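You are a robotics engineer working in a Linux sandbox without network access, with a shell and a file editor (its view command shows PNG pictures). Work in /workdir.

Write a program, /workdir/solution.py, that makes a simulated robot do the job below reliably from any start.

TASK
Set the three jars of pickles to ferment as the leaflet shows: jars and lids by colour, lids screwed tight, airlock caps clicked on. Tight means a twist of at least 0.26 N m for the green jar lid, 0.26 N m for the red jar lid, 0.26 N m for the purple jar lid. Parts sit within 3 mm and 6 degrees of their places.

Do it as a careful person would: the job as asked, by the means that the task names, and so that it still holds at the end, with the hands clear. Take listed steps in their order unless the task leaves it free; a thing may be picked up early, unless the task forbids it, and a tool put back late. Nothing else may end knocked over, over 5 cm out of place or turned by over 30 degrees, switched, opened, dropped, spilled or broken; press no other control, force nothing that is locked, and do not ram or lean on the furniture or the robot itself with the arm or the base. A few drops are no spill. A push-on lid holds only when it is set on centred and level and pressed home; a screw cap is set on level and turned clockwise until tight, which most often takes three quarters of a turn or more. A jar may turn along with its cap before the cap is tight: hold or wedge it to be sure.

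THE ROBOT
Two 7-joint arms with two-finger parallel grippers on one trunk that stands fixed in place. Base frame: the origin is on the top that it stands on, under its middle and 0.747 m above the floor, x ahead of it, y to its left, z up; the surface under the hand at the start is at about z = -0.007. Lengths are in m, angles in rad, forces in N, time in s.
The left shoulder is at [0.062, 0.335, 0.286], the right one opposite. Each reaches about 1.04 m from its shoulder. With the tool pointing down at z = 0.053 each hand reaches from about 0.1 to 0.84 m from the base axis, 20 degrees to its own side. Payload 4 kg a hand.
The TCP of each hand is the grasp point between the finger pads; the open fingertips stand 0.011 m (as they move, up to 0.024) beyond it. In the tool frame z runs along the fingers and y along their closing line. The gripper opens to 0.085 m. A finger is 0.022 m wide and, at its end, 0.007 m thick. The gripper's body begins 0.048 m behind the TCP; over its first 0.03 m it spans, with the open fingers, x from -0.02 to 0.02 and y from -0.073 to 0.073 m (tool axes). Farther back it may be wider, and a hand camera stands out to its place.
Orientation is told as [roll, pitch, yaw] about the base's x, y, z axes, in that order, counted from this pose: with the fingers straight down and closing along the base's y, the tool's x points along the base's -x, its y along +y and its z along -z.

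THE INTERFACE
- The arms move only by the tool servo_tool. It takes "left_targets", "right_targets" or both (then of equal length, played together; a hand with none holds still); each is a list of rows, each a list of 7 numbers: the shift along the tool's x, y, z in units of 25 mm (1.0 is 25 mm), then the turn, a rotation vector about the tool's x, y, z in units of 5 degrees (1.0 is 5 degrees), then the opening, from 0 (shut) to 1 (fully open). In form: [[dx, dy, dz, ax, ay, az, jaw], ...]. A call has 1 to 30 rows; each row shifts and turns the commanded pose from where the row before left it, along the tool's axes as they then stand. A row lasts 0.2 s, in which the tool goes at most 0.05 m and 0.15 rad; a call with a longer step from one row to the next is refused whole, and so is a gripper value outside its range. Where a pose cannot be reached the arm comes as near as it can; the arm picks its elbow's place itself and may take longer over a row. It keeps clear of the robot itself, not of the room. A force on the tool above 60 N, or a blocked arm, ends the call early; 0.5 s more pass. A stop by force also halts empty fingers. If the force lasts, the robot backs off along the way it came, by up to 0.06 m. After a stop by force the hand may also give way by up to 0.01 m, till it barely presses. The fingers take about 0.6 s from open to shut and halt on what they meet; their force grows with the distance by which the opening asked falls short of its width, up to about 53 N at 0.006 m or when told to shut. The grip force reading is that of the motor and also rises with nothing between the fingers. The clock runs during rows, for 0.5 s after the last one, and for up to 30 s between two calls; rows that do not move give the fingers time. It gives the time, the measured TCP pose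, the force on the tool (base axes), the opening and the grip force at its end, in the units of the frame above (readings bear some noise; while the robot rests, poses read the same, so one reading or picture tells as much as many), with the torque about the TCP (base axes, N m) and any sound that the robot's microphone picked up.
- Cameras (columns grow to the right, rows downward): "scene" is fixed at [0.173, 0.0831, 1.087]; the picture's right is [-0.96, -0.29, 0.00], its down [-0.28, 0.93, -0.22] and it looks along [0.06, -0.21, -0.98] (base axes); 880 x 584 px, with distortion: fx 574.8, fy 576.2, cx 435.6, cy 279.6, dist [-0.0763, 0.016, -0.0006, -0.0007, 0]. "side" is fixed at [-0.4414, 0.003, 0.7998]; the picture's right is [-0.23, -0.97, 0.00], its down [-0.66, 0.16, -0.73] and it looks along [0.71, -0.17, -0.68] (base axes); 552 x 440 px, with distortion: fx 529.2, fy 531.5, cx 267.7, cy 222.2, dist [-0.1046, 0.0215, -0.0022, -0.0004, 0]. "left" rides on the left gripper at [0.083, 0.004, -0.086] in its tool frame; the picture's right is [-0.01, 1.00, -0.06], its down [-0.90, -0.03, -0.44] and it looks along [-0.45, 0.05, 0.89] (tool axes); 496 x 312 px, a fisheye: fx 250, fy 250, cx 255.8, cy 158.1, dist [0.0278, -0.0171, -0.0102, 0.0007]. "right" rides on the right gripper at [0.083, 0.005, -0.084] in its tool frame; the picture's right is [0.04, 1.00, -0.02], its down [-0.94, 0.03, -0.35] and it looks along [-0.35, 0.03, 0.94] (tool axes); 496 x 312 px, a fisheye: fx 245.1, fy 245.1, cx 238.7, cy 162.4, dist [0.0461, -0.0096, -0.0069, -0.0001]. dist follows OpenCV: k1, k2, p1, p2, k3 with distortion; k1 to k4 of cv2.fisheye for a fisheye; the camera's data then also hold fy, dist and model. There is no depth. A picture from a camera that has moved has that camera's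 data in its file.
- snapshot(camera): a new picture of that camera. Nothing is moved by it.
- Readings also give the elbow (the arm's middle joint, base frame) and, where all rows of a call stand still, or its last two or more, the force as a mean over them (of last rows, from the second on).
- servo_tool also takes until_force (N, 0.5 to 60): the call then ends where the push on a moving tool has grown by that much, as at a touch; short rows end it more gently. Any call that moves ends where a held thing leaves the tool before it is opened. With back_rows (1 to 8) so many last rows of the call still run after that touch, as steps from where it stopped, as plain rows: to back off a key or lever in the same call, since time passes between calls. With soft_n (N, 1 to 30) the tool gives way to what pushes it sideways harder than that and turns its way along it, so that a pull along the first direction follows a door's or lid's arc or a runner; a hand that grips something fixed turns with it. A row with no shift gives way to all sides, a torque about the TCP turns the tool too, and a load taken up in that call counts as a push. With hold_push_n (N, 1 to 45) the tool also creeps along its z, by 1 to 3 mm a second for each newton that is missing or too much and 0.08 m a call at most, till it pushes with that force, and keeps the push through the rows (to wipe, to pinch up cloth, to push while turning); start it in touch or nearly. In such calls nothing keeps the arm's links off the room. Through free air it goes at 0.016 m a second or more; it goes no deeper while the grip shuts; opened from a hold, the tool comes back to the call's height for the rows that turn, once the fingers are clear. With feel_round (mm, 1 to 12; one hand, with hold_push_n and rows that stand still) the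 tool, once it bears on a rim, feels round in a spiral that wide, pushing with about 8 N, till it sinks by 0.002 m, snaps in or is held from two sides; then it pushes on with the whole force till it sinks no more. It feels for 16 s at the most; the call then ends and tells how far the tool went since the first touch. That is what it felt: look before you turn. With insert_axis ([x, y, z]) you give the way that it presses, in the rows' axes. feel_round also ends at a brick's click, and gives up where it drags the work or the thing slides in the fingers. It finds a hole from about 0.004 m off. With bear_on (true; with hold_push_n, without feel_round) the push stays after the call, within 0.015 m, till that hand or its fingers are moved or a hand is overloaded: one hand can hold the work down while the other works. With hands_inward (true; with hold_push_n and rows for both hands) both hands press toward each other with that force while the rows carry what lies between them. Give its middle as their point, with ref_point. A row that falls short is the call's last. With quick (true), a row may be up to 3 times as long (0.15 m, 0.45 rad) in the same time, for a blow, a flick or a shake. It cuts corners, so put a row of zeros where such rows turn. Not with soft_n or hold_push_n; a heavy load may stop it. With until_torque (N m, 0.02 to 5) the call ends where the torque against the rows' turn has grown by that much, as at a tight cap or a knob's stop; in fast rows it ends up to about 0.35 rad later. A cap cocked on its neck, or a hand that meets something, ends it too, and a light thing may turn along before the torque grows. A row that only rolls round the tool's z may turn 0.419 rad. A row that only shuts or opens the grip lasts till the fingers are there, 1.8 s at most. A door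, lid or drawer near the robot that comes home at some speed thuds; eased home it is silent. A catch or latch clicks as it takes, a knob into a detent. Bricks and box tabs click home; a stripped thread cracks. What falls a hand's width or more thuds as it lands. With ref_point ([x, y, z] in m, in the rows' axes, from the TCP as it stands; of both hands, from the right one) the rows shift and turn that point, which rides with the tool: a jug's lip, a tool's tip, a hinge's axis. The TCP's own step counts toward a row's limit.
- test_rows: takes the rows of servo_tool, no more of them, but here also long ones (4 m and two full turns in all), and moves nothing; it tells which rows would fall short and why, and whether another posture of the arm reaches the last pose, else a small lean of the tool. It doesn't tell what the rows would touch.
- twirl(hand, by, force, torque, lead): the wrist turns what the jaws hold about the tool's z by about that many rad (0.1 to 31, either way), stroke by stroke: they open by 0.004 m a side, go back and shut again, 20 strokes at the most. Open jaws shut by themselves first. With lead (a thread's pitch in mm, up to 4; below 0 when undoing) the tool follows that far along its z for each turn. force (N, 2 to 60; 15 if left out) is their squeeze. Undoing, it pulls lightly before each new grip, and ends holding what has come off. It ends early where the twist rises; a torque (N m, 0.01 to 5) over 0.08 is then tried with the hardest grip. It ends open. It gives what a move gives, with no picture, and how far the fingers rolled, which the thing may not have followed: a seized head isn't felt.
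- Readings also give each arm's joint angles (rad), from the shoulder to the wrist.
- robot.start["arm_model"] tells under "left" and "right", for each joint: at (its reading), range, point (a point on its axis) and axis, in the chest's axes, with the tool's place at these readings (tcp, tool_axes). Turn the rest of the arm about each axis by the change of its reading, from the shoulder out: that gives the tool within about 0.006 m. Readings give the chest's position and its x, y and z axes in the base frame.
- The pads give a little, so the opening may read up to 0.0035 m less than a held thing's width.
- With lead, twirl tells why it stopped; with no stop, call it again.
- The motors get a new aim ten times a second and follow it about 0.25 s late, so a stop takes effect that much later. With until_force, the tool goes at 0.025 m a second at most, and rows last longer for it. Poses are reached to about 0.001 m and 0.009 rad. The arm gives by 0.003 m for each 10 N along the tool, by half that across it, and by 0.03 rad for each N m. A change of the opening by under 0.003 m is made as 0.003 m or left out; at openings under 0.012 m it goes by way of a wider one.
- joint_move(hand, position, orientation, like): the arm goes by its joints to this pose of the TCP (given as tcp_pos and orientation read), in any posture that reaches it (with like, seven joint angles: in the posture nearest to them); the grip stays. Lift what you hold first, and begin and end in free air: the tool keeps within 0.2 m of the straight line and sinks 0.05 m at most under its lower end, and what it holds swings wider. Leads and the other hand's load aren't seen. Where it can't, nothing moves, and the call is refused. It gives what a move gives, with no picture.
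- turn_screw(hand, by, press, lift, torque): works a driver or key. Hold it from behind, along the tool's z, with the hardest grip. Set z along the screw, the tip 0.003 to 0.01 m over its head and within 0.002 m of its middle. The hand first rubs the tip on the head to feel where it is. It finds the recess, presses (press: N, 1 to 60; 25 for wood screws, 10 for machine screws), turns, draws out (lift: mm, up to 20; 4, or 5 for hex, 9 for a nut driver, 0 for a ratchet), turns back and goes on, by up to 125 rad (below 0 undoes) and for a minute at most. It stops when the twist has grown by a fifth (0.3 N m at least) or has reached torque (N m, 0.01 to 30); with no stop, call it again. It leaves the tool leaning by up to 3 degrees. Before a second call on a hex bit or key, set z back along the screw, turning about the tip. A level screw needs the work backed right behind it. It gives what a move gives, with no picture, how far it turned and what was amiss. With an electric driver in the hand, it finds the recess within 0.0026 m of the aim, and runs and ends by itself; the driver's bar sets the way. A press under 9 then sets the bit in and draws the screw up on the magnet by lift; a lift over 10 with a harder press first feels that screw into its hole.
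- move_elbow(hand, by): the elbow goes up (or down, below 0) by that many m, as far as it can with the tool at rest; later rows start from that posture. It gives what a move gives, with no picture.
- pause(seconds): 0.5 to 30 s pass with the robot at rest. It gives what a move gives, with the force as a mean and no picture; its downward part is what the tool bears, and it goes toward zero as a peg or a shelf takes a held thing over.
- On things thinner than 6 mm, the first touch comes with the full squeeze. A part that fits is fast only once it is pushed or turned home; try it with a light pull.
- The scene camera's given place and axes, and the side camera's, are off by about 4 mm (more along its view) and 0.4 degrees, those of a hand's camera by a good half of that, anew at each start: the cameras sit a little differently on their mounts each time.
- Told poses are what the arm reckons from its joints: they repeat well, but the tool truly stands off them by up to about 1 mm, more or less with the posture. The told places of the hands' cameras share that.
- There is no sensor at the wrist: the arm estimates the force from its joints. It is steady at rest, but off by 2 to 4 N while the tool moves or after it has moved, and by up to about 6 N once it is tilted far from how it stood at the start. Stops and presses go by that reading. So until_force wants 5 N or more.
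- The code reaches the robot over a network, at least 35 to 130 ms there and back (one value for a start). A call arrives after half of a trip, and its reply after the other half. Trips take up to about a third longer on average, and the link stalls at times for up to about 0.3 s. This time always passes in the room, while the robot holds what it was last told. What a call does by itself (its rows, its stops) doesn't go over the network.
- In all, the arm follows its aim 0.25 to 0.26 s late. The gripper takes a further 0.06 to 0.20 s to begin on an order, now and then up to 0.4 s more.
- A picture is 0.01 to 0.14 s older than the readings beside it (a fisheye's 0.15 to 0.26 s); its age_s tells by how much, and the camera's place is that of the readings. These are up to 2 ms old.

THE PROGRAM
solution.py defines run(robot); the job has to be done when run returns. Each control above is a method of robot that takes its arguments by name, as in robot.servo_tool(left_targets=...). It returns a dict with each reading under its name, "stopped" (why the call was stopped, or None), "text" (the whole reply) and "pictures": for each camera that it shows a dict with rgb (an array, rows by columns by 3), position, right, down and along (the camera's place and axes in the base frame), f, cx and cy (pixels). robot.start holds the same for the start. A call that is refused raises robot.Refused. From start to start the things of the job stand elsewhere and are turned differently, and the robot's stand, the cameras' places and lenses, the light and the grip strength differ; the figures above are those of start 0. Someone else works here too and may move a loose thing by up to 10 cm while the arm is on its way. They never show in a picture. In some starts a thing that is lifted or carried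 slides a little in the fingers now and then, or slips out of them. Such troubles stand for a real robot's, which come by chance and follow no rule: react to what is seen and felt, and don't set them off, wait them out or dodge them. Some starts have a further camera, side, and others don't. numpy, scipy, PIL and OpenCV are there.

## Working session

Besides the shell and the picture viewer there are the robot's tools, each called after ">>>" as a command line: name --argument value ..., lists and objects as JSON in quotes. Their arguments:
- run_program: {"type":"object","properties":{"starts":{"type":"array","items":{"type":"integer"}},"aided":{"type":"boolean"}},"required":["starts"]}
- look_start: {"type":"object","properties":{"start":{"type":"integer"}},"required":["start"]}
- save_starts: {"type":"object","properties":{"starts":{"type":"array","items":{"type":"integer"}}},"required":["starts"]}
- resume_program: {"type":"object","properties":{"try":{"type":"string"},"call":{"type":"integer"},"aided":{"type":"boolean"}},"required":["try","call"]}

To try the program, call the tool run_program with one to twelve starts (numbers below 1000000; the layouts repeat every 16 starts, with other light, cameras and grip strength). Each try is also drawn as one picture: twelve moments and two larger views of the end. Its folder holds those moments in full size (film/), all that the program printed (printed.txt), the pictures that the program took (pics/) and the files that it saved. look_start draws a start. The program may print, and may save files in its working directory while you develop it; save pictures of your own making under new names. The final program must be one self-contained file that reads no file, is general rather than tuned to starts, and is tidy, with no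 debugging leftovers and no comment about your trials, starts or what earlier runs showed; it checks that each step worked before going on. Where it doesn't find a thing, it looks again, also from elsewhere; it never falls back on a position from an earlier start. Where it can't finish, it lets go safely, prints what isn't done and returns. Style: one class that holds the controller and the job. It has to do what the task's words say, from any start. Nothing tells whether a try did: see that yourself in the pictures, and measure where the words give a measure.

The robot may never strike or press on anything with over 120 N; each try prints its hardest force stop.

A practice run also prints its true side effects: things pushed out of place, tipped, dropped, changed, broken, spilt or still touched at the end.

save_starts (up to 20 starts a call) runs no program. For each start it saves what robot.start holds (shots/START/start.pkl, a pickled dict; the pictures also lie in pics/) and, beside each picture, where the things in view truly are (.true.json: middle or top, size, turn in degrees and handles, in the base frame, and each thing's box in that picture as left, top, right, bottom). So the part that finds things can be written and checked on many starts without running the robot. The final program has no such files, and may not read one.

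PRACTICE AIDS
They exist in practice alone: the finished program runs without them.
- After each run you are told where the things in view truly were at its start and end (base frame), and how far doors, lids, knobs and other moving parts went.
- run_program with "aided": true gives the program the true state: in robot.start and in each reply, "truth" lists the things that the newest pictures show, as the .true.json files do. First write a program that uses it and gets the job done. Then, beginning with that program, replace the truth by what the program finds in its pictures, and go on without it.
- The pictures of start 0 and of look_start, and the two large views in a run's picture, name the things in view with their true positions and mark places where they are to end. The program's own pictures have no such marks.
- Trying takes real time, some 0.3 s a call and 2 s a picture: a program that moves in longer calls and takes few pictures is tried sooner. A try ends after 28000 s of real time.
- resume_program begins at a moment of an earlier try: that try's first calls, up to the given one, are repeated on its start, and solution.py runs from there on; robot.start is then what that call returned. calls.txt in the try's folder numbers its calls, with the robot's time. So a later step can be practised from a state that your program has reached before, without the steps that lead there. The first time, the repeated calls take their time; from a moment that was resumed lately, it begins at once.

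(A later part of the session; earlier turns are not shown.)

```bash
cd /workdir && cat src/c_outline.py src/d_find.py
```

```text
# ---------------------------------------------------------------- outlines
# An outline has one row for each point: its place (mm), the edge's direction, and how the tone is
# to rise from the edge's right to its left as seen (zeros where any change will do).

ANY, BRIGHT, DARK = np.zeros(3), X, -X
WOOD, YELLOW = np.array([0, 0.65, 0.75]), np.array([0, 0.3, 0.95])
HUES = {"green": np.array([0, -0.84, 0.54]), "red": np.array([0, 0.88, 0.47]),
        "purple": np.array([0, 0.55, -0.83])}
PICKLES = {"green": np.array([0, -0.05, 1.0]), "red": np.array([0, 0.56, 0.83]), "purple": np.array([0, 0.98, -0.17])}


def line(a, b, count=8, step=ANY, margin=0.1):
    a, b = np.array(a, float), np.array(b, float)
    points = a + np.linspace(margin, 1 - margin, count)[:, None] * (b - a)
    return np.hstack([points, np.tile(np.r_[unit(b - a), step], (count, 1))])


def frame(x, y, z, count=8, step=ANY, shift=0.0):
    corners = [(shift - x, -y, z), (shift + x, -y, z), (shift + x, y, z), (shift - x, y, z)]
    return np.vstack([line(corners[i - 1], corners[i], count, step) for i in range(4)])


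def circle(radius, z, count=40, step=ANY):
    angle = np.arange(count) * 2 * np.pi / count
    c, s = np.cos(angle), np.sin(angle)
    return np.c_[radius * c, radius * s, np.full(count, z), -s, c, 0 * c, np.tile(step, (count, 1))]


def drum(radius, low, high, eye, step, count=40):
    """The silhouette of an upright cylinder."""
    top, foot = circle(radius, high, count, step), circle(radius, low, count, step)
    facing = top[:, :2] @ eye[:2] > radius ** 2
    top[facing, 6:] *= -1
    foot[~facing, 6:] *= -1
    rows = [top[facing != (eye[2] > high)], foot[facing != (eye[2] < low)]]
    if facing.any():
        for sense, ends in ((1, (low, high)), (-1, (high, low))):
            rim = about(Z, heading(eye) + sense * np.arccos(radius / length(eye[:2]))) @ X * radius
            dots = int(count * (high - low) / (6 * radius) * length(unit(eye)[:2]))
            rows.append(line(rim + ends[0] * Z, rim + ends[1] * Z, dots, step))
    return np.vstack(rows)


def crate_outline(thing, eye):
    c = CRATE
    rim = frame(c.length, c.width, c.top, 16)
    rows = [rim[np.cross(rim[:, 3:6], eye - rim[:, :3])[:, 2] > -10]]
    for x in (-c.pitch, 0.0, c.pitch):
        rows.append(frame(c.pocket, c.pocket, c.top, 10, DARK, x))
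        rows.append(line((x - c.label, -c.label_edge, c.top), (x + c.label, -c.label_edge, c.top)))
        rows += [line((x + end, -c.label_edge, c.top), (x + end, -c.width, c.top), 3, margin=0.3)
                 for end in (-c.label, c.label)]
    return np.vstack(rows)


def stand_outline(thing, eye):
    top, foot = (frame(STAND.length, STAND.width, z, 14, WOOD) for z in (STAND.top, 0.0))
    facing = np.cross(top[:, 3:6], eye - top[:, :3])[:, 2] < 0
    return np.vstack([top[~facing], foot[facing]])


def leaflet_outline(thing, eye):
    s = LEAFLET
    corners = [(-s.length, 0, 0), (s.length, 0, 0), (s.length, s.lean, s.top), (-s.length, s.lean, s.top)]
    return np.vstack([line(corners[i - 1], corners[i], 14, BRIGHT, 0.04) for i in range(4)])


def jar_labels(eye):
    """The turns that lead to those faces of a jar whose labels show."""
    faces = about(Z, np.arange(4) * np.pi / 2)
    return [face for face in faces if unit(eye @ face - [JAR.half, 0, JAR.label_low])[0] > 0.15]


def jar_outline(thing, eye):
    j = JAR
    rows = [circle(j.radius, j.top, 40, BRIGHT), circle(j.bore, j.top, 40, DARK)]
    for face in jar_labels(eye) if thing.colour else ():
        corners = [face @ (j.half, y, z) for y, z in ((-j.label, j.label_low), (j.label, j.label_low),
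                                                       (j.label, j.label_high), (-j.label, j.label_high))]
        step = 0.6 * DARK + 0.7 * HUES[thing.colour]
        rows += [line(corners[i - 1], corners[i], (4, 14)[i % 2], step) for i in range(4)]
    return np.vstack(rows)


def press_outline(thing, eye):
    p = PRESS
    rows = [circle(p.radius, p.disc, 40, BRIGHT)]
    for centre in circle(p.ring, 0.0, 10)[:, :3]:
        rows.append(circle(p.hole, p.disc, 6, DARK) + np.r_[centre, np.zeros(6)])
    rows = np.vstack(rows)
    sight = rows[:, None, :3] + unit(eye - rows[:, None, :3]) * np.arange(0, 50, 2.0)[:, None]
    behind_tab = (np.abs(sight) < [p.tab + 1, p.thick + 1, p.top + 1]).all(-1).any(-1)
    return np.vstack([rows[~behind_tab], frame(p.tab, p.thick, p.top, 8, BRIGHT)])


def lid_outline(thing, eye):
    return np.vstack([drum(LID.radius, 0.0, LID.skirt, eye, HUES[thing.colour], 48),
                      drum(LID.grommet, LID.skirt, LID.top, eye, 0.6 * (DARK - HUES[thing.colour]), 32)])


def airlock_outline(thing, eye):
    a = AIRLOCK
    body, top = drum(a.radius, a.stem, a.top, eye, BRIGHT), circle(a.radius, a.top, 40, BRIGHT)
    if eye[2] > a.top + 0.7 * length(eye[:2]):
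        return np.vstack([body, top])
    return np.vstack([body, drum(a.stem_radius, 0.0, a.stem, eye, BRIGHT, 16)])


def cap_outline(thing, eye):
    return drum(CAP.radius, 0.0, CAP.top, eye, YELLOW, 48)


OUTLINES = {"crate": crate_outline, "stand": stand_outline, "leaflet": leaflet_outline, "jar": jar_outline,
            "press": press_outline, "lid": lid_outline, "airlock": airlock_outline, "cap": cap_outline}


def outline(thing, view):
    """The edges of a thing that this camera can see, in the thing's own axes."""
    return OUTLINES[thing.kind](thing, (view.p - thing.p) @ thing.R / (thing.scale * MM))


def placed(thing, points):
    return thing.p + (np.asarray(points, float) * thing.scale * MM) @ thing.R.T


def edge_frames(view, points, directions):
    """Pixel places of edge points, with the unit steps along the edge and to its left."""
    pixels = project(view, points)
    along = unit(project(view, points + 1e-4 * directions) - pixels)
    return pixels, along, along[..., ::-1] * [1, -1]


def edge_strength(rise, steps):
    return np.where(steps.any(-1), (rise * steps).sum(-1), length(rise * [0.7, 1, 1]))


def search(views, thing, shifts, angles=(0.0,), blur=0.0, axis=Z):
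    """Of all these shifts (own axes) and turns about axis, the one under which a thing's outline meets most edges."""
    shift, angle = grid(np.arange(len(shifts)), np.arange(len(angles))).T
    places, axes = (thing.p + shifts @ thing.R.T)[shift], (about(axis, np.array(angles)) @ thing.R)[angle]
    scores = np.zeros(len(places))
    for view in views:
        rows = outline(thing, view)
        rows = rows[::1 + len(rows) // 120]
        for part in np.array_split(np.arange(len(places)), 1 + len(places) // 1000):
            points = places[part, None] + rows[:, :3] * thing.scale * MM @ flipped(axes[part])
            pixels, _, left = edge_frames(view, points, rows[:, 3:6] @ flipped(axes[part]))
            left *= np.maximum(1.2, blur * view.f[0] / length(points - view.p))[..., None]
            rise = sample(view.tone, pixels + left) - sample(view.tone, pixels - left)
            met = np.tanh(edge_strength(rise, rows[:, 6:]) / 0.12)
            scores[part] += np.where(in_sight(view, pixels), met, 0.2).mean(1) / len(views)
    best = scores.argmax()
    return changed(thing, p=places[best], R=axes[best], score=scores[best])


def nearest_edges(view, thing, rows, width):
    """For each outline point the strongest edge within width pixels across it, and its weight."""
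    pixels, along, left = edge_frames(view, placed(thing, rows[:, :3]), rows[:, 3:6] @ thing.R.T)
    offsets = np.arange(-width - 1, width + 1.1, 0.25)
    across = pixels[:, None] + offsets[:, None] * left[:, None]
    profile = sum(sample(view.tone, across + k * along[:, None]) for k in (-1, 0, 1)) / 3
    strength = edge_strength(profile[:, 8:] - profile[:, :-8], rows[:, None, 6:])
    offsets = offsets[4:-4]
    peaks = (strength[:, 1:-1] >= strength[:, 2:]) & (strength[:, 1:-1] > strength[:, :-2])
    rated = np.where(peaks, strength[:, 1:-1], 0) * (1 - 0.4 * (offsets[1:-1] / width) ** 2)
    near = np.abs(offsets - offsets[1 + rated.argmax(1), None]) < 1.1
    height = np.take_along_axis(strength, 1 + rated.argmax(1)[:, None], 1)
    mass = near * np.maximum(strength - 0.8 * height, 0) + 1e-9
    offset = (mass * offsets).sum(1) / mass.sum(1)
    seen = in_sight(view, pixels - 2 * left) & in_sight(view, pixels + 2 * left)
    weight = np.clip((rated.max(1) - 0.012) / 0.04, 0, 1) * seen
    return Record(rows=rows, pixels=pixels + offset[:, None] * left, left=left, weight=weight, seen=seen)


def remounted(view, mount):
    """A hand camera's view with its place and axes put right by mount (tool axes)."""
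    if not mount.any():
        return view
    return changed(view, p=view.p + view.tool_R @ mount[:3], R=turn(view.tool_R @ mount[3:]) @ view.R)


def fit(views, thing, slack, mount_slack=(0.0,) * 6, widths=(5, 3, 2, 2), axes=np.eye(3)):
    """Moves a thing's outline onto the edges in the views.

    slack bounds the thing's shift and turn in these axes and its scale, mount_slack the error of
    the camera's mount. The result tells in support how much of the outline met an edge, and in
    seen how much of it was in sight.
    """
    slack = np.r_[slack, mount_slack]
    loose = np.flatnonzero(slack)
    state = np.zeros(13)

    def moved(at):
        return changed(thing, p=thing.p + axes @ at[:3], R=turn(axes @ at[3:6]) @ thing.R, scale=thing.scale + at[6])

    def pairs(at):
        return itertools.product([remounted(view, at[7:]) for view in views], [moved(at)])

    def misses(at):
        return np.concatenate([((project(v, placed(t, e.rows[:, :3])) - e.pixels) * e.left).sum(1)
                               for (v, t), e in zip(pairs(at), edges)])

    for width in widths:
        edges = [nearest_edges(v, t, outline(t, v), width) for v, t in pairs(state)]
        found = np.concatenate([e.weight for e in edges])
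        miss = misses(state)
        slope = np.column_stack([(misses(state + 1e-5 * np.eye(13)[i]) - miss) / 1e-5 for i in loose])
        for spread in (width / 2, width / 3, width / 4):
            weighted = slope.T * (found / (1 + (miss / spread) ** 2))
            prior = slack[loose] ** -2.0
            step = -np.linalg.solve(weighted @ slope + np.diag(prior), weighted @ miss + prior * state[loose])
            state[loose] += step
            miss = miss + slope @ step
    seen = np.concatenate([e.seen for e in edges])
    met = found * np.clip(2 - np.abs(miss) / 0.7, 0, 1)
    return changed(moved(state), mount=state[7:], support=met.sum() / max(seen.sum(), 1), seen=seen.mean())

# ---------------------------------------------------------------- finding things

def wooden_blocks(views, shape, scale, centre, reach):
    """Places round centre where a long wooden block of this shape may stand, best first."""
    step, found = 0.004, []
    plane = level_plane(centre + 0.7 * shape.top * MM * Z, reach, step)
    warmth = np.nan_to_num(mosaic(views, plane, lambda tones: np.clip(tones @ WOOD / 0.22, 0, 1)), nan=0.45)
    long, wide = (round(half * scale * MM / step) for half in (shape.length, shape.width))
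    for yaw in np.radians(np.arange(0, 180, 5)):
        shifts = level_plane(0.0, reach, step, yaw)
        warm = sample(warmth, shifts[..., 1::-1] / step + len(warmth) // 2)
        inside = cv2.blur(warm, (2 * wide - 1, 2 * long - 1))
        side, end = cv2.blur(warm, (3, 2 * long - 1)), cv2.blur(warm, (2 * wide - 1, 3))
        score = (inside - 0.7 * np.maximum(np.roll(side, wide + 3, 1), np.roll(side, -wide - 3, 1))
                 - 0.15 * (np.roll(end, long + 3, 0) + np.roll(end, -long - 3, 0)))
        at = np.unravel_index(score.argmax(), score.shape)
        found.append(Record(p=centre + shifts[at], R=about(Z, yaw), scale=scale, score=score[at]))
    return sorted(found, key=lambda block: -block.score)


def label_colours(view, crate):
    """The colours of the crate's three labels along its length, and how plainly they show."""
    c = CRATE

    def tones(centres, half):
        points = grid(centres, np.linspace(-half, half, 7), [c.top])
        points = np.c_[points[:, 0] + points[:, 1], np.full(len(points), -(c.label_edge + c.width) / 2), points[:, 2]]
        return np.median(sample(view.tone, project(view, placed(crate, points))).reshape(-1, 7, 3), axis=1)

    labels = tones([-c.pitch, 0, c.pitch], 0.7 * c.label)
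    labels -= labels.mean(0)
    return max((min(tone @ HUES[colour] for tone, colour in zip(labels, order)), order)
               for order in itertools.permutations(COLOURS))


def best(things):
    return max(things, key=lambda thing: thing.score)


def find_crate(view):
    crate = changed(wooden_blocks([view], CRATE, 0.96, np.array([0.5, -0.15, -0.005]), 0.56)[0], kind="crate")
    crate = search([view], crate, level_shifts(0.06, 0.012, 0.003), np.radians(ticks(6, 1.5)), 0.003)
    crate = best(search([view], changed(crate, scale=scale), level_shifts(0.008, 0.004, 0.002), np.radians(ticks(2, 1)))
                 for scale in np.arange(0.84, 1.1, 0.03))
    crate = max((changed(crate, R=about(Z, flip) @ crate.R) for flip in (0.0, np.pi)),
                key=lambda one: label_colours(view, one))
    crate = fit([view], crate, [0.003, 0.003, 0, 0, 0, 0.02, 0.02], widths=(2, 1.5, 1.5))
    plain, colours = label_colours(view, crate)
    return changed(crate, colours=colours, score=crate.support ** 2 * crate.seen * min(plain / 0.15, 1))


def find_leaflet(views, crate):
    """The leaflet's board, looked for behind the crate."""
    board = Record(kind="leaflet", p=crate.p + 0.18 * crate.R[:, 1], R=crate.R, scale=1.0)
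    shifts = grid(ticks(0.33, 0.03), ticks(0.12, 0.015), [0.0])
    rough = [search(views, changed(board, R=about(Z, yaw) @ board.R), shifts, blur=0.018)
             for yaw in np.radians(ticks(33, 3))]
    board = best(search(views, changed(board, scale=scale), level_shifts(0.032, 0.016, 0.008),
                        np.radians(ticks(3, 1.5)), 0.009)
                 for board in sorted(rough, key=lambda one: -one.score)[:6] for scale in np.arange(0.88, 1.13, 0.04))
    return fit(views, board, [0.005, 0.005, 0, 0, 0, 0.02, 0.02], widths=(5, 4, 3))


def measure_crate(views, crate, height_known=False):
    """The crate's pose and scale, and the camera's mount, from one hand's views all round it."""
    apparent = [search([view], crate, level_shifts(0.024, 0.024, 0.002), np.radians(ticks(2, 1)), 0.002) for view in views]
    weights = np.repeat([max(one.score, 0.01) ** 3 for one in apparent], 2)[:, None]
    effect = np.vstack([np.c_[np.eye(2), -view.tool_R[:2, :2]] for view in views]) * weights
    shifts = np.concatenate([(one.p - crate.p)[:2] for one in apparent]) * weights[:, 0]
    guess = np.linalg.solve(effect.T @ effect + np.diag([0, 0, 0.01, 0.01]), effect.T @ shifts)
    mount = np.r_[guess[2:], np.zeros(4)]
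    crate = changed(crate, p=crate.p + np.r_[guess[:2], 0], R=best(apparent).R)
    crate = fit([remounted(view, mount) for view in views], crate, [0.01, 0.01, 0 if height_known else 0.01, 0, 0, 0.02, 0.03],
                [0.003, 0.003, 0.004 if height_known else 0.001, 0.005, 0.005, 0.005], widths=(5, 4, 3, 2, 2))
    return changed(crate, mount=crate.mount + mount)


def measure(views, thing, reach, swing=0.0):
    """A thing's pose, looked for within reach (m) and swing (degrees) of how it is taken to stand."""
    turns = thing.kind in (*SYMMETRY, "crate", "stand") or not upright(thing)
    angles = np.radians(ticks(min(swing, 9) * turns, 3))
    found = search(views, thing, level_shifts(reach, reach, MM) @ thing.R, angles)
    if swing > 9 and thing.kind in SYMMETRY:
        found = best(search(views, changed(found, R=R), level_shifts(0.003, 0.003, MM), angles)
                     for R in about(Z, np.radians(ticks(min(swing, SYMMETRY[thing.kind] / 2), 15))) @ found.R)
    found = fit(views, found, [0.003, 0.003, 0.0003, 0, 0, 0.05 * turns, 0.02], widths=(3, 2, 2))
    return changed(found, scale=thing.scale)


def measure_held(view, thing, settled):
    """A held thing's pose. Once its outline is settled, it may sag or, less likely, slide and swing between the pads."""
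    axes = view.tool_R
    if not settled:
        return fit([view], thing, [0.001, 0.001, 0.0003, 0.005, 0.005, 0.02, 0.02], axes=axes)
    sagged = fit([view], thing, [0.0003, 0.0003, 0.003, 0, 0, 0, 0.01])
    if sagged.support > 0.85 * thing.support:
        return sagged
    shifts = grid(ticks(0.015, 0.0015), [0.0], ticks(0.015, 0.0015)) @ axes.T @ thing.R
    swung = search([view], thing, shifts, np.radians(ticks(18, 3)), 0.001, axes[:, 1])
    swung = fit([view], swung, [0.002, 0.0003, 0.002, 0.005, 0.03, 0.005, 0], widths=(3, 2, 2), axes=axes)
    return swung if swung.support > sagged.support + 0.15 else sagged


def table_plane(crate, height, step):
    shifts = level_shifts(0.58, 0.36, step) + height * crate.scale * MM * Z
    return crate.p + shifts.reshape(len(ticks(0.58, step)), -1, 3) @ crate.R.T


def peaks(plane, score):
    """The level places of a score's local maxima, highest first."""
    highest = (score == cv2.dilate(score, np.ones((13, 13)))) & (score > 0.3)
    return plane[highest][np.argsort(-score[highest])] * (X + Y)


def round_spots(views, crate, radius, height, step):
    """Places where the views show a round edge of this radius and height (mm) with the tone rising by step."""
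    plane = table_plane(crate, height, radius * crate.scale * MM / 8)
    slope = np.nan_to_num(np.stack(np.gradient(mosaic(views, plane, lambda tones: tones @ step)), -1))
    slope /= length(slope)[..., None] + 0.02
    around = level_plane(0.0, 11, 1.0)
    ring = np.exp(-(length(around) - 8) ** 2)
    return peaks(plane, sum(cv2.filter2D(slope[..., i], -1, -unit(around)[..., i] * ring / ring.sum()) for i in (0, 1)))


def colourful_spots(views, crate):
    plane = table_plane(crate, JAR.filling, 0.004)
    colour = np.nan_to_num(mosaic(views, plane, lambda tones: np.clip(length(tones[..., 1:]) / 0.08 - 0.4, 0, 1)))
    return peaks(plane, cv2.blur(colour, (13, 13)) - 0.7 * cv2.blur(colour, (35, 35)))


def best_views(views, thing):
    points = np.vstack([skin(body) for body in solids_of(thing)])
    rated = sorted(((steepness(view, points).mean(), i) for i, view in enumerate(views)), reverse=True)
    return [views[i] for rating, i in rated[:5] if rating >= 0.2 * rated[0][0]]


def colour_of(views, points, hues):
    return max(hues, key=lambda colour: np.nansum(mosaic(views, points, lambda tones: tones @ hues[colour])))


def examined(views, guess):
    """A rough guess at a thing, moved onto what the views show there and scored."""
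    views = best_views(views, guess)
    if guess.kind == "lid":
        guess.colour = colour_of(views, placed(guess, circle(20, LID.skirt)[:, :3]), HUES)
    if guess.kind == "jar":
        guess = search(views, guess, level_shifts(0.03, 0.03, 0.0015))
        guess.colour = colour_of(views, placed(guess, level_shifts(21, 21, 3) + JAR.label_high * Z), PICKLES)
    if not upright(guess):
        middle = solids_of(guess)[0].p
        guess = best(search(views, changed(guess, p=middle + spin @ (guess.p - middle), R=spin @ guess.R),
                            level_shifts(0.015, 0.009, 0.003)[:, ::-1], blur=0.002)
                     for spin in about(Z, np.radians(ALL_ROUND)))
    thing = search(views, measure(views, guess, 0.004, 90), np.zeros((1, 3)))
    return changed(thing, score=thing.score * thing.support * min(3 * thing.seen, 1), edge=thing.score)


def guesses(views, crate, kind, known):
    """Rough poses in which things of this kind may stand or lie, in groups with the likeliest first."""
    size = crate.scale * MM
    thing = Record(kind=kind, colour=None, p=crate.p * Z, R=crate.R, scale=crate.scale)
    if kind == "stand":
        blocks = wooden_blocks(views, STAND, crate.scale, crate.p, 0.5)
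        return [[changed(thing, p=block.p, R=block.R) for block in blocks[:4]]]
    if kind == "jar":
        return [[changed(thing, p=thing.p + spot) for spot in colourful_spots(views, crate)]]
    edges = {"lid": [(LID.radius, LID.skirt - 4, hue) for hue in HUES.values()], "cap": [(CAP.radius, CAP.top - 3, YELLOW)],
             "press": [(PRESS.radius, PRESS.disc, BRIGHT)], "airlock": [(AIRLOCK.radius, AIRLOCK.top + 3, BRIGHT)]}
    groups = [[changed(thing, p=thing.p + spot) for spot in round_spots(views, crate, *edge)] for edge in edges[kind]]
    if kind == "airlock":
        stand = all_solids(other for other in known if other.kind == "stand")
        for one in groups[0]:
            one.p = one.p + STAND.lift * size * Z * (distance(one.p + 0.005 * Z, stand) < 0)
        offset = size * np.array([-(AIRLOCK.stem + AIRLOCK.top) / 2, 0, AIRLOCK.radius])
        groups.append([changed(thing, p=thing.p + spot + offset, R=about(Y, np.pi / 2))
                       for spot in round_spots(views, crate, 1.2 * AIRLOCK.radius, AIRLOCK.radius, BRIGHT)])
    return groups


def find_loose(views, crate, fixed):
    """All things of the kit that stand or lie on the table beside the crate and these fixed ones."""
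    known = [crate, *fixed]

    def vacant(thing):
        return distance(thing.p + 0.012 * Z, all_solids(other for other in known if other.kind != "stand")) > 0.004

    def missing(thing):
        alike = sum(other.kind == thing.kind and other.colour == thing.colour for other in known)
        return alike < (1 if thing.colour or thing.kind == "stand" else 3)

    views = [masked(view, all_solids(fixed)) for view in views]
    for kind in ("jar", "lid", "cap", "press", "stand", "airlock"):
        clear = [masked(view, solids_of(crate)[:kind == "stand"]) for view in views]
        seen = [examined(clear, guess) for group in guesses(clear, crate, kind, known)
                for guess in itertools.islice(filter(vacant, group), {"lid": 2, "cap": 6}.get(kind, 15))]
        for thing in sorted(seen, key=lambda one: -one.score):
            DEBUG.append((thing, vacant(thing)))
            if thing.score > 0.22 and vacant(thing) and missing(thing):
                known.append(thing)
                views = [masked(view, solids_of(thing) if kind != "stand" else []) for view in views]
    return known[1 + len(fixed):]
```

```bash
cd /workdir && cat src/e_arm.py src/f_plan.py
```

```text
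# ---------------------------------------------------------------- arms

def arm_model(start, hand):
    model, chest, origin = start["arm_model"][hand], np.array(start["chest axes"]), np.array(start["chest position"])
    arm = Record(at=np.array(model["at"]), limits=np.array(model["range"]), points=origin + model["point"] @ chest,
                 axes=unit(model["axis"] @ chest), p=origin + model["tcp"] @ chest,
                 R=turn(rotvec((model["tool_axes"] @ chest).T)))
    straight = forward(arm, np.zeros(7))
    return changed(arm, shoulder=np.r_[straight.points[0, :2], straight.points[1, 2]], straight=straight.R,
                   links=np.diff(np.r_[straight.points[1::2, 2], straight.p[2]]), signs=np.sign(straight.axes.sum(1)))


def forward(arm, joints):
    """The tool's pose and the joints' points and axes at any array of postures."""
    R, shift = np.eye(3), np.zeros(joints.shape[:-1] + (3,))
    points, axes = [], []
    for i in range(7):
        points.append(R @ arm.points[i] + shift)
        R = R @ about(arm.axes[i], joints[..., i] - arm.at[i])
        shift = points[i] - R @ arm.points[i]
        axes.append(R @ arm.axes[i])
    return Record(p=R @ arm.p + shift, R=R @ arm.R, points=np.stack(points, -2), axes=np.stack(axes, -2))


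def postures(arm, p, R):
    """Elbow-up joint angles for rows of tool poses, and how far each stays from the arm's limits."""
    upper, fore, hand = arm.links
    wrist = p - hand * R[:, :, 2] - arm.shoulder
    toward = unit(wrist)
    span = np.clip(length(wrist), upper - fore + 0.01, upper + fore - 1e-4)[:, None]
    ahead = (upper ** 2 - fore ** 2 + span ** 2) / (2 * span)
    elbow = ahead * toward + np.sqrt(upper ** 2 - ahead ** 2) * unit(Z - toward * toward[:, 2:])
    swing = heading(wrist)
    lean, slope = (np.arctan2((v[:, :2] * unit(wrist[:, :2])).sum(1), v[:, 2]) for v in (elbow, span * toward - elbow))
    slope = lean + (slope - lean) % (2 * np.pi)
    rest = flipped(about(Z, swing) @ about(Y, slope)) @ R @ arm.straight.T
    side = np.where(rest[:, 0, 2] < 0, -1, 1)
    roll = np.arctan2(side * rest[:, 1, 2], side * rest[:, 0, 2] + 0.005)
    bend = side * np.arccos(np.clip(rest[:, 2, 2], -1, 1))
    spin = heading((flipped(about(Z, roll) @ about(Y, bend)) @ rest)[:, :, 0])
    joints = arm.signs * np.c_[swing, lean, 0 * lean, slope - lean, roll, bend, spin]
    room = np.minimum(joints - arm.limits[:, 0], arm.limits[:, 1] - joints).min(1)
    return joints, np.minimum(room, 0.3 * (slope - lean))


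def fingertip(opening):
    """How far the fingertips stand beyond the TCP."""
    return np.interp(opening / MM, [0, 20, 35, 61, 75, 85], [24, 23.9, 22.7, 18.7, 14.8, 11]) * MM


def hand_balls(opening):
    """Balls (x, y, z, radius in tool axes) that fill the fingers, the gripper and its camera."""
    half, tip = opening / 2 / MM, fingertip(opening) / MM
    balls = [(0, 0, z, 48) for z in range(-95, -320, -43)]
    balls += [(87, 0, -100, 33), (58, 0, -120, 28), (-42, 0, -100, 27), (52, 28, -150, 27), (52, -28, -150, 27)]
    for side, across in itertools.product((-1, 1), (-1, 0, 1)):
        for back, radius in ((3.3, 3.6), (9, 4.2), (15, 5.5), (23, 7), (33, 8), (43, 9)):
            balls.append((across * (11.5 - radius), side * (half + radius), tip - back, radius))
        if across:
            balls += [(5 * across, side * (half + 17), tip - 55, 16), (5 * across, side * (0.8 * half + 23), tip - 72, 17),
                      (5 * across, side * (0.5 * half + 33), -78, 17)]
    return np.array(balls) * MM


def arm_balls(arm, joints, tool_balls):
    """Centres and radii of the balls that fill an arm, for rows of postures."""
    at = forward(arm, joints)
    wrist, elbow = at.points[:, 5:6], at.points[:, 3:4]
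    share = np.linspace(0.15, 1, 6)[:, None]
    centres = [at.p[:, None] + tool_balls[:, :3] @ flipped(at.R), wrist + share * (elbow - wrist),
               elbow + 0.55 * share[1::2] * (arm.shoulder - elbow)]
    return np.concatenate(centres, 1), np.r_[tool_balls[:, 3], np.full(9, 0.06)]


# ---------------------------------------------------------------- solids
# A solid is a box with rounded upright edges: half length, half width, rounding, foot and top (mm).

def column(radius, low, high):
    return radius, radius, radius, low, high


BODIES = {
    "crate": [(CRATE.length, CRATE.width, 0, 0, CRATE.top), (CRATE.length + 24, 12, 0, 0, 6)],
    "stand": [(STAND.length, STAND.width, 0, 0, STAND.top)],
    "jar": [(JAR.half, JAR.half, JAR.corner, 0, JAR.shoulder), column(JAR.radius, JAR.shoulder, JAR.top)],
    "press": [column(PRESS.radius, 0, PRESS.disc), column(PRESS.tab, 0, PRESS.top)],
    "lid": [column(LID.radius + 1, 0, LID.skirt), column(LID.grommet, 0, LID.top)],
    "airlock": [column(AIRLOCK.radius, AIRLOCK.stem, AIRLOCK.top), column(AIRLOCK.stem_radius, 0, AIRLOCK.stem)],
    "cap": [column(CAP.radius, 0, CAP.top)],
}


def solid(centre, half, R=np.eye(3), rounding=0.0):
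    return Record(p=np.array(centre, float), R=R, half=np.array(half, float), rounding=rounding)


def rod(a, b, radius):
    along = unit(np.subtract(b, a))
    across = unit(np.cross(np.eye(3)[np.abs(along).argmin()], along))
    return solid(np.add(a, b) / 2, (radius, radius, length(np.subtract(b, a)) / 2),
                 np.c_[across, np.cross(along, across), along], radius)


def padded(solids, margin):
    return [changed(body, half=body.half + margin, rounding=body.rounding + margin) for body in solids]


def trunk_solids(arms):
    return [rod(-0.02 * Z, 0.07 * Z, 0.047), solid((-0.018, 0, 0.1), (0.093, 0.026, 0.032)),
            rod((0, 0, 0.12), (-0.14, 0, 0.7), 0.024), rod((-0.14, 0, 0.62), (-0.14, 0, 0.78), 0.09),
            *(rod(arm.shoulder * (X + Y), arm.shoulder + 0.05 * Z, 0.052) for arm in arms)]


def arm_solids(arm, joints):
    at = forward(arm, joints)
    elbow, wrist = at.points[3], at.points[5]
    links = ((arm.shoulder, elbow), (elbow, wrist), (wrist, at.p - 0.1 * at.R[:, 2]))
    return [*(rod(a + 0.05 * unit(a - b), b + 0.05 * unit(b - a), 0.06) for a, b in links),
            solid(at.p - 0.04 * at.R[:, 2], (0.02, 0.075, 0.064), at.R),
            solid(at.p + at.R @ [0.07, 0, -0.12], (0.045, 0.047, 0.047), at.R)]


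def solids_of(thing):
    size = thing.scale * MM
    if thing.kind == "leaflet":
        s = LEAFLET
        return [solid(placed(thing, (0, s.lean / 2, s.top / 2)), size * np.array([s.length + 8, 4, np.hypot(s.lean, s.top) / 2 + 8]),
                      thing.R @ about(X, -np.arctan2(s.lean, s.top))),
                solid(placed(thing, (0, 0.7 * s.depth, s.top / 4)), size * np.array([s.length + 8, 0.3 * s.depth, s.top / 4]), thing.R)]
    return [solid(placed(thing, (0, 0, (low + high) / 2)), size * np.array([x, y, (high - low) / 2]), thing.R, size * r)
            for x, y, r, low, high in BODIES[thing.kind]]


def all_solids(things):
    return [body for thing in things for body in solids_of(thing)]


def skin(body, count=12):
    """Points round the foot and the top of a solid."""
    ring = circle(1.0, 0.0, count)[:, :3] @ about(Z, np.pi / count)
    ring = ring * body.rounding + np.sign(ring.round(6)) * (body.half - body.rounding)
    return body.p + np.vstack([ring - body.half * Z, ring + body.half * Z]) @ body.R.T


def distance(points, solids):
    """How far each point is from the nearest solid."""
    flat = points.reshape(-1, 3)
    nearest = np.full(len(flat), np.inf)
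    for body in solids:
        x, y, z = np.abs(body.R.T @ (flat - body.p).T) - (body.half - body.rounding * (X + Y))[:, None]
        side = np.where((x > 0) & (y > 0), np.sqrt(x * x + y * y), np.maximum(x, y)) - body.rounding
        nearest = np.minimum(nearest, np.where((side > 0) & (z > 0), np.sqrt(side * side + z * z), np.maximum(side, z)))
    return nearest.reshape(points.shape[:-1])


def clearance(arm, joints, tool_balls, solids):
    centres, radii = arm_balls(arm, joints, tool_balls)
    return (distance(centres, solids) - radii).min(-1)


# ---------------------------------------------------------------- planning

# The ways to hold each part: its width between the pads, the lowest reach of the fingers and the middle
# of the hold (mm); the hand's yaws from the part's own, and its greatest lean as the part goes in (degrees).
ALL_ROUND = range(0, 360, 15)
HOLDS = {"jar": [Record(width=52.0, low=93.0, middle=102.0, yaws=ALL_ROUND, lean=21)],
         "press": [Record(width=6.0, low=16.0, middle=23.0, yaws=(0, 180), lean=6),
                   Record(width=20.0, low=11.0, middle=21.0, yaws=(90, 270), lean=-1)],
         "lid": [Record(width=60.8, low=3.5, middle=13.0, yaws=ALL_ROUND, lean=16)],
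         "airlock": [Record(width=28.6, low=25.0, middle=38.0, yaws=ALL_ROUND, lean=56)],
         "cap": [Record(width=34.6, low=2.0, middle=8.5, yaws=ALL_ROUND, lean=16)]}
HOVER = 0.08
DETOUR = 7  # the cost of setting a part down and taking it anew


def upright(thing):
    return thing.R[2, 2] > 0.9


def width_of(thing):
    return thing.hold.width * thing.scale * MM


def top_of(thing):
    return max(skin(body)[:, 2].max() for body in solids_of(thing))


def tool_axes(yaw, lean):
    return about(Z, yaw) @ about(Y, lean) @ TOOL_DOWN


def lean_of(R):
    return np.degrees(np.arccos(np.clip(-R[..., 2, 2], -1, 1)))


def grasp_angles(thing):
    """The yaws (from the thing's own) and leans under which the pads meet a thing squarely."""
    return np.radians(grid(thing.hold.yaws if upright(thing) else (0, 180), ticks(55, 5)))


def grasp_poses(thing, angles):
    """Tool poses that have the thing well between the pads and the fingers' lower corner clear."""
    hold, size, pad = thing.hold, thing.scale * MM, 0.011
    yaw, lean = angles[..., 0], angles[..., 1]
    depth = (hold.middle - hold.low) * size if upright(thing) else hold.width / 2 * size - 2.5 * MM
    R = tool_axes(yaw + heading(thing.R[:, 0 if upright(thing) else 2]), lean)
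    slope = np.abs(np.sin(lean)) + 1e-9
    edge = np.minimum(pad, depth / (2 * slope))
    anchor = np.stack([np.sign(R[..., 2, 0]) * (edge - pad), 0 * edge,
                       fingertip(width_of(thing)) - (depth - edge * slope) / np.cos(lean)], -1)
    return placed(thing, hold.middle * Z) - (R @ anchor[..., None])[..., 0], R


def backed_off(p, R, height):
    """The tool's place drawn back along the fingers up to this height."""
    return p + R[..., 2] * ((height - p[..., 2]) / R[..., 2, 2])[..., None]


def aside(p, R, by=0.07):
    """The tool's place shifted level so that its camera comes over where the fingers were."""
    return p - by * unit(R[..., 0] * (X + Y))


def in_tool_axes(thing, p, R):
    return changed(thing, p=(thing.p - p) @ R, R=R.T @ thing.R)


def in_base_axes(thing, p, R):
    return changed(thing, p=p + R @ thing.p, R=R @ thing.R)


def tool_pose(load, p, R):
    """Where the tool has to be for its load to have this pose."""
    return p - R @ load.R.T @ load.p, R @ load.R.T


def tool_balls(opening, load=None):
    balls = [hand_balls(opening)]
    for body in solids_of(load) if load else ():
        balls += [np.pad(skin(body), ((0, 0), (0, 1))), [np.r_[body.p, body.half.min()]]]
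    return np.vstack(balls)


def approach_costs(arm, stops, R, balls, solids, table):
    """How cramped it is for the tool to pass these rows of places with these axes; inf where it can't."""
    joints, rooms = zip(*(postures(arm, p, R) for p in stops))
    room = np.min(rooms, 0)
    costs = np.where((room > 0.07) & (np.ptp(joints, axis=0).max(1) < 1.2), np.maximum(1 - room / 0.3, 0) ** 2, np.inf)
    lowest = np.min([p[:, 2] for p in stops], 0) + (R[:, 2] @ balls[:, :3].T - balls[:, 3]).min(1)
    costs[lowest < table] = np.inf
    open_ = np.isfinite(costs)
    if open_.any():
        gap = np.min([clearance(arm, q[open_], balls, solids) for q in joints], 0)
        costs[open_] += np.where(gap > MM, 3 * np.maximum(1 - gap / 0.015, 0) ** 2 - 5 * np.minimum(gap - 0.06, 0), np.inf)
    return costs


def route(arm, start, goal, balls, solids, gap, floor):
    """Postures through which the arm gets from start to goal, a gap off the solids and over the floor, or []."""
    ends = forward(arm, np.array([start, goal]))
    swing, radius, height, spin = grid(ticks(1.6, 0.4), [0.2, 0.35, 0.5], [0.22, 0.33, 0.44], ticks(2.4, 1.2)).T
    places = np.c_[arm.shoulder[0] + radius * np.cos(swing), arm.shoulder[1] + radius * np.sin(swing), height]
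    exits = [ends.p + rise * way for rise in (0.04, 0.09, 0.15) for way in (Z, -ends.R[:, :, 2], Z + X / 2)]
    vias, room = postures(arm, np.vstack([places, *exits]),
                          np.vstack([tool_axes(swing + spin + np.pi, 0 * spin), *(ends.R for _ in exits)]))

    def margins(joints):
        centres, radii = arm_balls(arm, joints, balls)
        return np.c_[(distance(centres, solids) - radii).min(1), (centres[..., 2] - radii).min(1)]

    nodes = np.vstack([start, goal, vias[room > 0.07]])
    wanted = np.minimum(margins(nodes) - [2 * MM, 5 * MM], [gap, floor])
    usable = (wanted >= wanted[:2].min(0)).all(1)
    nodes, wanted = nodes[usable], wanted[usable]
    steps = length((nodes[:, None] - nodes) * [1, 1.5, 1, 1, 0.5, 0.5, 0.3])
    costs, checked = steps + 0.3, set()
    for _ in range(1500):
        before = dijkstra(costs, indices=0, return_predecessors=True)[1]
        path = [1]
        while path[0] > 0:
            path.insert(0, before[path[0]])
        if path[0] < 0:
            break
        for a, b in set(zip(path, path[1:])) - checked:
            share = np.linspace(0, 1, 4 + int(steps[a, b] / 0.03))[:, None]
            gain = np.maximum(steps[a, b] * share - 0.1, 0) * [0.04, 0.2]
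            needed = np.minimum(np.minimum(wanted[a] + gain, wanted[b] + gain[::-1]), [gap, floor])
            if (margins(nodes[a] + share * (nodes[b] - nodes[a])) < needed).any():
                costs[a, b] = 0
            checked.add((a, b))
        if all(costs[a, b] for a, b in zip(path, path[1:])):
            return list(nodes[path])
    return []
```

```bash
cd /workdir && cat src/g_job.py | head -300
```

```text
# ---------------------------------------------------------------- the job

def require(condition, trouble):
    if not condition:
        raise RuntimeError(trouble)


class PickleBatch:
    """Controls both arms and does the job."""

    def __init__(self, robot):
        self.robot, self.now = robot, robot.start
        self.hands = [Record(name=name, arm=arm_model(robot.start, name), mount=np.zeros(6), opening=FULL_OPEN,
                             home=None, load=None, outline=None) for name in ("left", "right")]
        for hand in self.hands:
            hand.aim, hand.rest = self.pose(hand), self.joints(hand)
        self.hand = self.hands[0]
        self.trunk = trunk_solids([hand.arm for hand in self.hands])
        self.crate = self.leaflet = None
        self.loose, self.stacks, self.tried = [], [], []
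        self.snaps, self.unsure = 0, True
        self.survey_shifts = itertools.cycle([0 * X, *circle(0.06, 0.0, 5)[:, :3]])

    # ------------------------------------------------------------ moving

    def pose(self, hand=None):
        name = (hand or self.hand).name
        return (np.array(self.now[name + "_tcp_pos"]),
                Rotation.from_euler("xyz", self.now[name + "_orientation"]).as_matrix() @ TOOL_DOWN)

    def joints(self, hand=None):
        return np.array(self.now[(hand or self.hand).name + "_joint angles"])

    def width(self):
        return self.now[self.hand.name + "_grip_width"]

    def servo(self, p=None, R=None, speed=0.15, rest=0, **options):
        """Moves the working hand straight to a pose; tells whether it got there."""
        hand = self.hand
        start, axes = hand.aim
        p, R = start if p is None else p, axes if R is None else R
        swing = rotvec(axes.T @ R)
        count = int(np.clip(np.ceil(max(length(p - start) / (0.2 * speed), length(swing) / 0.12)), 1, 30 - rest))
        jaw = float(np.clip(hand.opening / FULL_OPEN, 0, 1))
        rows = [np.r_[(p - start) @ axes @ turn(swing * i / count) / (0.025 * count), np.degrees(swing) / (5 * count),
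                      jaw].tolist() for i in range(count)]
        self.now = self.robot.servo_tool(**{hand.name + "_targets": rows + [[0.0] * 6 + [jaw]] * rest}, **options)
        self.snaps += "snap" in self.now["text"]
        arrived = not self.now["stopped"] and "as far as the arm can" not in self.now["text"]
        hand.aim = (p, R) if arrived and "hold_push_n" not in options else self.pose()
        return arrived

    def glide(self, p, R=None, speed=0.15, **options):
        require(self.servo(p, R, speed, **options), "the hand was stopped on its way")

    def creep(self, p, R):
        """Moves slowly and gives up where the hand keeps touching something on the way."""
        require(any(self.servo(p, R, until_force=7) for _ in range(3)), "something is in the hand's way")

    def set_jaws(self, opening):
        self.hand.opening = opening
        self.servo(rest=1)

    def lower(self, p, force=8):
        """Lowers the tool until it bears with this force, and tells how far it ends above p.

        A stop short of p counts only when the next try gets no deeper.
        """
        for _ in range(6):
            before = self.pose()[0][2]
            self.servo(p - (0.004 + GIVE * force) * Z, speed=0.012, until_force=force)
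            height = self.pose()[0][2]
            if height < p[2] + MM or height > before - 0.7 * MM:
                break
        return height - p[2]

    def parts(self):
        return [part for stack in self.stacks for part in stack.parts]

    def obstacles(self, hand, but=()):
        """The solids that this hand keeps clear of, the table aside."""
        crate = self.crate
        behind = max(0.36, *((other.arm.shoulder - crate.p) @ crate.R[:, 1] + 0.085 for other in self.hands))
        walls = [solid(crate.p + crate.R @ centre, np.ones(3), crate.R) for centre in ((0, behind + 1, 0), (1.6, 0, 0))]
        others = [body for other in self.hands if other is not hand for body in arm_solids(other.arm, other.rest)]
        return (walls + padded(others, 0.02) + padded(self.trunk, 0.008) + padded(solids_of(self.leaflet), 0.006)
                + all_solids(thing for thing in [crate, *self.loose, *self.parts()] if not among(thing, but)))

    def travel(self, p, R):
        """Takes the working hand to a pose, over the things on the table."""
        hand = self.hand
        goal = postures(hand.arm, p[None], R[None])[0][0]
        balls, solids = tool_balls(self.width(), hand.load), self.obstacles(hand)
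        path = []
        for gap, floor in ((0.018, 0.065 if hand.load else 0.135), (0.008, 0.065), (-0.001, 0.065)):
            path = path or route(hand.arm, self.joints(), goal, balls, solids, gap, self.crate.p[2] + floor)
        require(path, "there is no free way for the arm")
        for a, b in zip(path, path[1:]):
            for joints in np.linspace(a, b, 2 + int(np.abs(b - a)[:6].max() / 1.0))[1:]:
                at = forward(hand.arm, joints)
                self.now = self.robot.joint_move(hand=hand.name, position=at.p.tolist(), like=joints.tolist(),
                                                 orientation=Rotation.from_matrix(at.R @ TOOL_DOWN).as_euler("xyz").tolist())
                hand.aim = self.pose() if self.now["stopped"] else (at.p, at.R)
                require(not self.now["stopped"], "the arm was stopped on its way")

    def draw_back(self, shift):
        hand = self.hand
        self.servo(hand.aim[0] + 0.2 * (hand.arm.shoulder - hand.aim[0]) * (X + Y) + 0.04 * Z + shift, speed=0.08)
        hand.rest = self.joints()

    def park(self):
        """Folds the working arm up over its own shoulder, always alike and with its camera away from the work."""
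        hand, arm = self.hand, self.hand.arm
        if hand.home is None:
            swing, spin = grid(ticks(0.3, 0.15), ticks(2.4, 0.4)).T
            p = arm.shoulder + np.c_[0.08 * np.cos(swing), 0.08 * np.sin(swing), np.full(len(swing), 0.13)]
            R = tool_axes(swing + spin + np.pi, 0 * spin)
            gaps = clearance(arm, postures(arm, p, R)[0], tool_balls(FULL_OPEN), self.obstacles(hand))
            choice = (np.minimum(gaps, 0.04) + 0.1 * length(p + 0.1 * R[:, :, 0] - 0.2 * X)).argmax()
            hand.home = p[choice], R[choice]
        self.travel(*hand.home)
        hand.rest = self.joints()

    def use(self, hand):
        if hand is not self.hand:
            self.park()
            self.hand = hand

    # ------------------------------------------------------------ looking

    def look(self, camera=None):
        """A new view, from the working hand unless another camera is named, with that hand's fingers masked out."""
        camera = camera or self.hand.name
        self.now = self.robot.pause(seconds=0.5)
        view = make_view(self.robot.snapshot(camera=camera)["pictures"][camera])
        for hand in self.hands:
            if hand.name == camera:
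                p, view.tool_R = self.pose(hand)
                view = remounted(view, hand.mount)
                fingers = hand_balls(self.now[hand.name + "_grip_width"])
                fingers = fingers[fingers[:, 3] < 0.02]
                hide_balls(view, p + fingers[:, :3] @ view.tool_R.T, fingers[:, 3])
        return view

    def look_far(self, camera):
        """The same with the rest of the robot masked out as well."""
        arms = [body for hand in self.hands if hand.name != camera for body in arm_solids(hand.arm, self.joints(hand))]
        return masked(self.look(camera), self.trunk + arms)

    def viewpoint(self, hand, target, span, yaw=None):
        """The tool's pose for a view of target from this far, at about this yaw or else near the present posture."""
        yaws, leans = np.radians(grid(ALL_ROUND, [-15, 0, 15, 30, 45])).T
        R = tool_axes(yaws, leans)
        p = target - R @ (EYE + span * unit(np.array([-0.25, 0, 1])))
        clutter = solid(self.crate.p, (2, 2, 0.125))
        costs = approach_costs(hand.arm, [p], R, tool_balls(FULL_OPEN), self.obstacles(hand) + [clutter], -1)
        costs += 4 * leans ** 2
        way = 0.1 * length(postures(hand.arm, p, R)[0] - self.joints(hand)) if yaw is None else 2 * wrap(yaws - yaw) ** 2
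        choice = (costs + way).argmin()
        return Record(cost=costs[choice], p=p[choice], R=R[choice])

    def look_from(self, point):
        self.travel(point.p, point.R)
        return self.look_far(self.hand.name)

    def find_crate(self):
        """Finds the crate and the leaflet, with the hands drawn further back and up at each new try."""
        for _ in range(4):
            views = [self.look_far(camera) for camera in ("scene", "right", "left")]
            crate = best(find_crate(view) for view in views)
            if crate.score > 0.5:
                self.crate, self.leaflet = crate, find_leaflet(views, crate)
                return views
            for self.hand in self.hands:
                self.draw_back(0)
        raise RuntimeError("the crate was not found")

    def touch_crate(self):
        """The table's height, as felt on the floor of the pocket nearest to the working arm."""
        crate, hand = self.crate, self.hand
        spot = min(placed(crate, [(x * CRATE.pitch, 0, CRATE.floor) for x in (-1, 0, 1)]),
                   key=lambda point: abs(length(point - hand.arm.shoulder) - 0.55)) + fingertip(0) * Z
        R = tool_axes(np.radians(np.arange(0, 360, 15)), np.zeros(24))
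        stops = [np.tile(spot + rise * Z, (24, 1)) for rise in (0, 0.05, 0.14)]
        R = R[(approach_costs(hand.arm, stops, R, tool_balls(0), self.obstacles(hand, [crate]), -1)
               + np.abs(R[:, :, 1] @ crate.R[:, 1])).argmin()]
        self.set_jaws(0)
        self.travel(spot + 0.14 * Z, R)
        self.glide(spot + 0.02 * Z, R, speed=0.08)
        require(self.lower(spot - 0.02 * Z, 6) > 0, "the crate's floor was not felt")
        self.servo(hand.aim[0] - 1.5 * MM * Z, rest=1)
        height = crate.p[2] + self.pose()[0][2] - spot[2]
        self.glide(spot + 0.04 * Z)
        self.set_jaws(FULL_OPEN)
        return height

    def calibrate(self):
        """Measures the crate and how the working hand's camera sits, from views all round and by touch."""
        hand = self.hand
        points = [self.viewpoint(hand, self.crate.p, 0.26, heading(self.crate.R[:, 0]) + k * np.pi / 2) for k in range(4)]
        points.sort(key=lambda point: postures(hand.arm, point.p[None], point.R[None])[0][0, 6])
        views = [self.look_from(point) for point in points if np.isfinite(point.cost)]
        self.crate = measure_crate(views, self.crate)
        self.crate.p[2] = self.touch_crate()
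        views.append(self.look())
        self.glide(hand.aim[0] + 0.1 * Z)
        self.crate = measure_crate(views, self.crate, height_known=True)
        hand.mount = self.crate.mount
        return [remounted(view, hand.mount) for view in views[:-1]]

    def survey(self):
        """Views of the whole table from both hands, each time from other places."""
        views, shift = [], next(self.survey_shifts)
        targets = [self.crate.p + self.crate.R @ (shift + [u, v * (-1) ** row - 0.02, 0])
                   for row, u in enumerate(ticks(0.38, 0.19)) for v in ticks(0.18, 0.18)]
        costs = np.array([[self.viewpoint(hand, target, 0.35).cost + 0.2 * length(target - hand.arm.shoulder)
                           for target in targets] for hand in self.hands])
        for hand, own in sorted(zip(self.hands, costs), key=lambda pair: pair[0] is not self.hand):
            self.use(hand)
            self.set_jaws(FULL_OPEN)
            views += [] if hand.mount.any() else self.calibrate()
            for target in itertools.compress(targets, own <= np.minimum(costs.min(0), 10)):
                views.append(self.look_from(self.viewpoint(hand, target, 0.35)))
        return views

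    def take_stock(self):
        """Lists the loose things anew, and looks again from elsewhere if a part is missing."""
        views = []
        for _ in range(2):
            views += self.survey()
            self.leaflet = fit(views, self.leaflet, [0.01, 0.01, 0.005, 0, 0, 0.03, 0.03], widths=(10, 6, 4, 3))
            self.loose = find_loose(views, self.crate, [self.leaflet, *self.parts()])
            if sum(thing.kind in HOLDS for thing in self.loose + self.parts()) == len(HOLDS) * len(COLOURS):
                break
        self.unsure = False

    def unhidden(self, view, thing):
        """The view with all that stands in front of a thing masked out."""
        depth = length((thing.p - view.p)[:2]) if thing.kind != "crate" else np.inf
        return masked(view, all_solids(other for other in self.loose + self.parts()
                                       if top_of(other) > thing.p[2] + 0.015
                                       and length((other.p - view.p)[:2]) < depth - 0.01))

    def measure(self, views, thing, reach, swing):
        load = solids_of(self.carried()) if self.hand.load else []
        return measure([masked(self.unhidden(view, thing), load) for view in views], thing, reach, swing)

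    def carried(self):
        return in_base_axes(self.hand.load, *self.pose())

    def holding(self):
        return self.hand.load is not None and abs(self.width() - width_of(self.hand.load)) < 3.5 * MM

    def check_load(self):
        """Makes sure that the load is still held and follows it where it has slid; gives the view."""
        hand, view = self.hand, self.look()
        require(self.holding(), "it is no longer in the fingers")
        before = in_base_axes(hand.outline or hand.load, *self.pose())
        seen = measure_held(self.unhidden(view, before), before, settled=hand.outline is not None)
        start, end = (placed(thing, before.hold.middle * Z) for thing in (before, seen))
        swing = seen.R @ before.R.T
        if hand.outline is None:
            hand.outline = in_tool_axes(seen, *self.pose())
        elif (length(end - start) > 1.8 * MM or length(rotvec(swing)) > 0.035) and seen.support > 0.6 * before.support:
            hand.load, hand.outline = (
                in_tool_axes(changed(thing, p=end + swing @ (thing.p - start), R=swing @ thing.R), *self.pose())
                for thing in (self.carried(), before))
        return view

    # ------------------------------------------------------------ picking and putting down

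    def set_down_costs(self, hand, load, p, R, but=(), rise=0.06):
        """How cramped it is to bring a load down to each of these poses, and the tool's poses there."""
        p, R = tool_pose(load, p, R)
        stops = [p, p + rise / 2 * Z, p + rise * Z, aside(p + rise * Z, R)]
        balls = tool_balls(width_of(load) + 0.014)
        return approach_costs(hand.arm, stops, R, balls, self.obstacles(hand, but), self.crate.p[2]), p, R

    def seat_options(self, hand, load, stack, but=()):
        yaws = np.radians(np.arange(0, 360, SYMMETRY.get(load.kind, 15)))
        return self.set_down_costs(hand, load, self.seat_of(load.kind, stack).p, about(Z, yaws) @ self.crate.R,
                                   [*stack.parts, *but])

    def spot_options(self, hand, load, but=()):
        """The same for the freest spots of the table, with the load standing or lying as it did before."""
        spots = self.crate.p + grid(ticks(0.36, 0.03), np.arange(-0.27, 0.15, 0.03), [0.0]) @ self.crate.R.T
        free = np.minimum(distance(spots + 0.01 * Z, self.obstacles(hand, but)), 0.1)
        ease = free - 0.3 * np.maximum(abs(length((spots - hand.arm.shoulder)[:, :2]) - 0.5) - 0.1, 0)
        spot, yaw = grid(np.argsort(-ease)[:24], np.arange(0, 360, 30)).T
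        rise = 0.0 if load.stance[2, 2] > 0.9 else width_of(load) / 2
        costs, p, R = self.set_down_costs(hand, load, spots[spot] + rise * Z, about(Z, np.radians(yaw)) @ load.stance,
                                          but, HOVER)
        return np.where(free[spot] > 0.055, costs + 20 * (0.1 - ease[spot]), np.inf), p, R

    def hover_height(self, thing):
        return max(self.crate.p[2] + HOVER, top_of(thing) + 0.025) + 0.015

    def grasp_options(self, thing, but=(), more=()):
```

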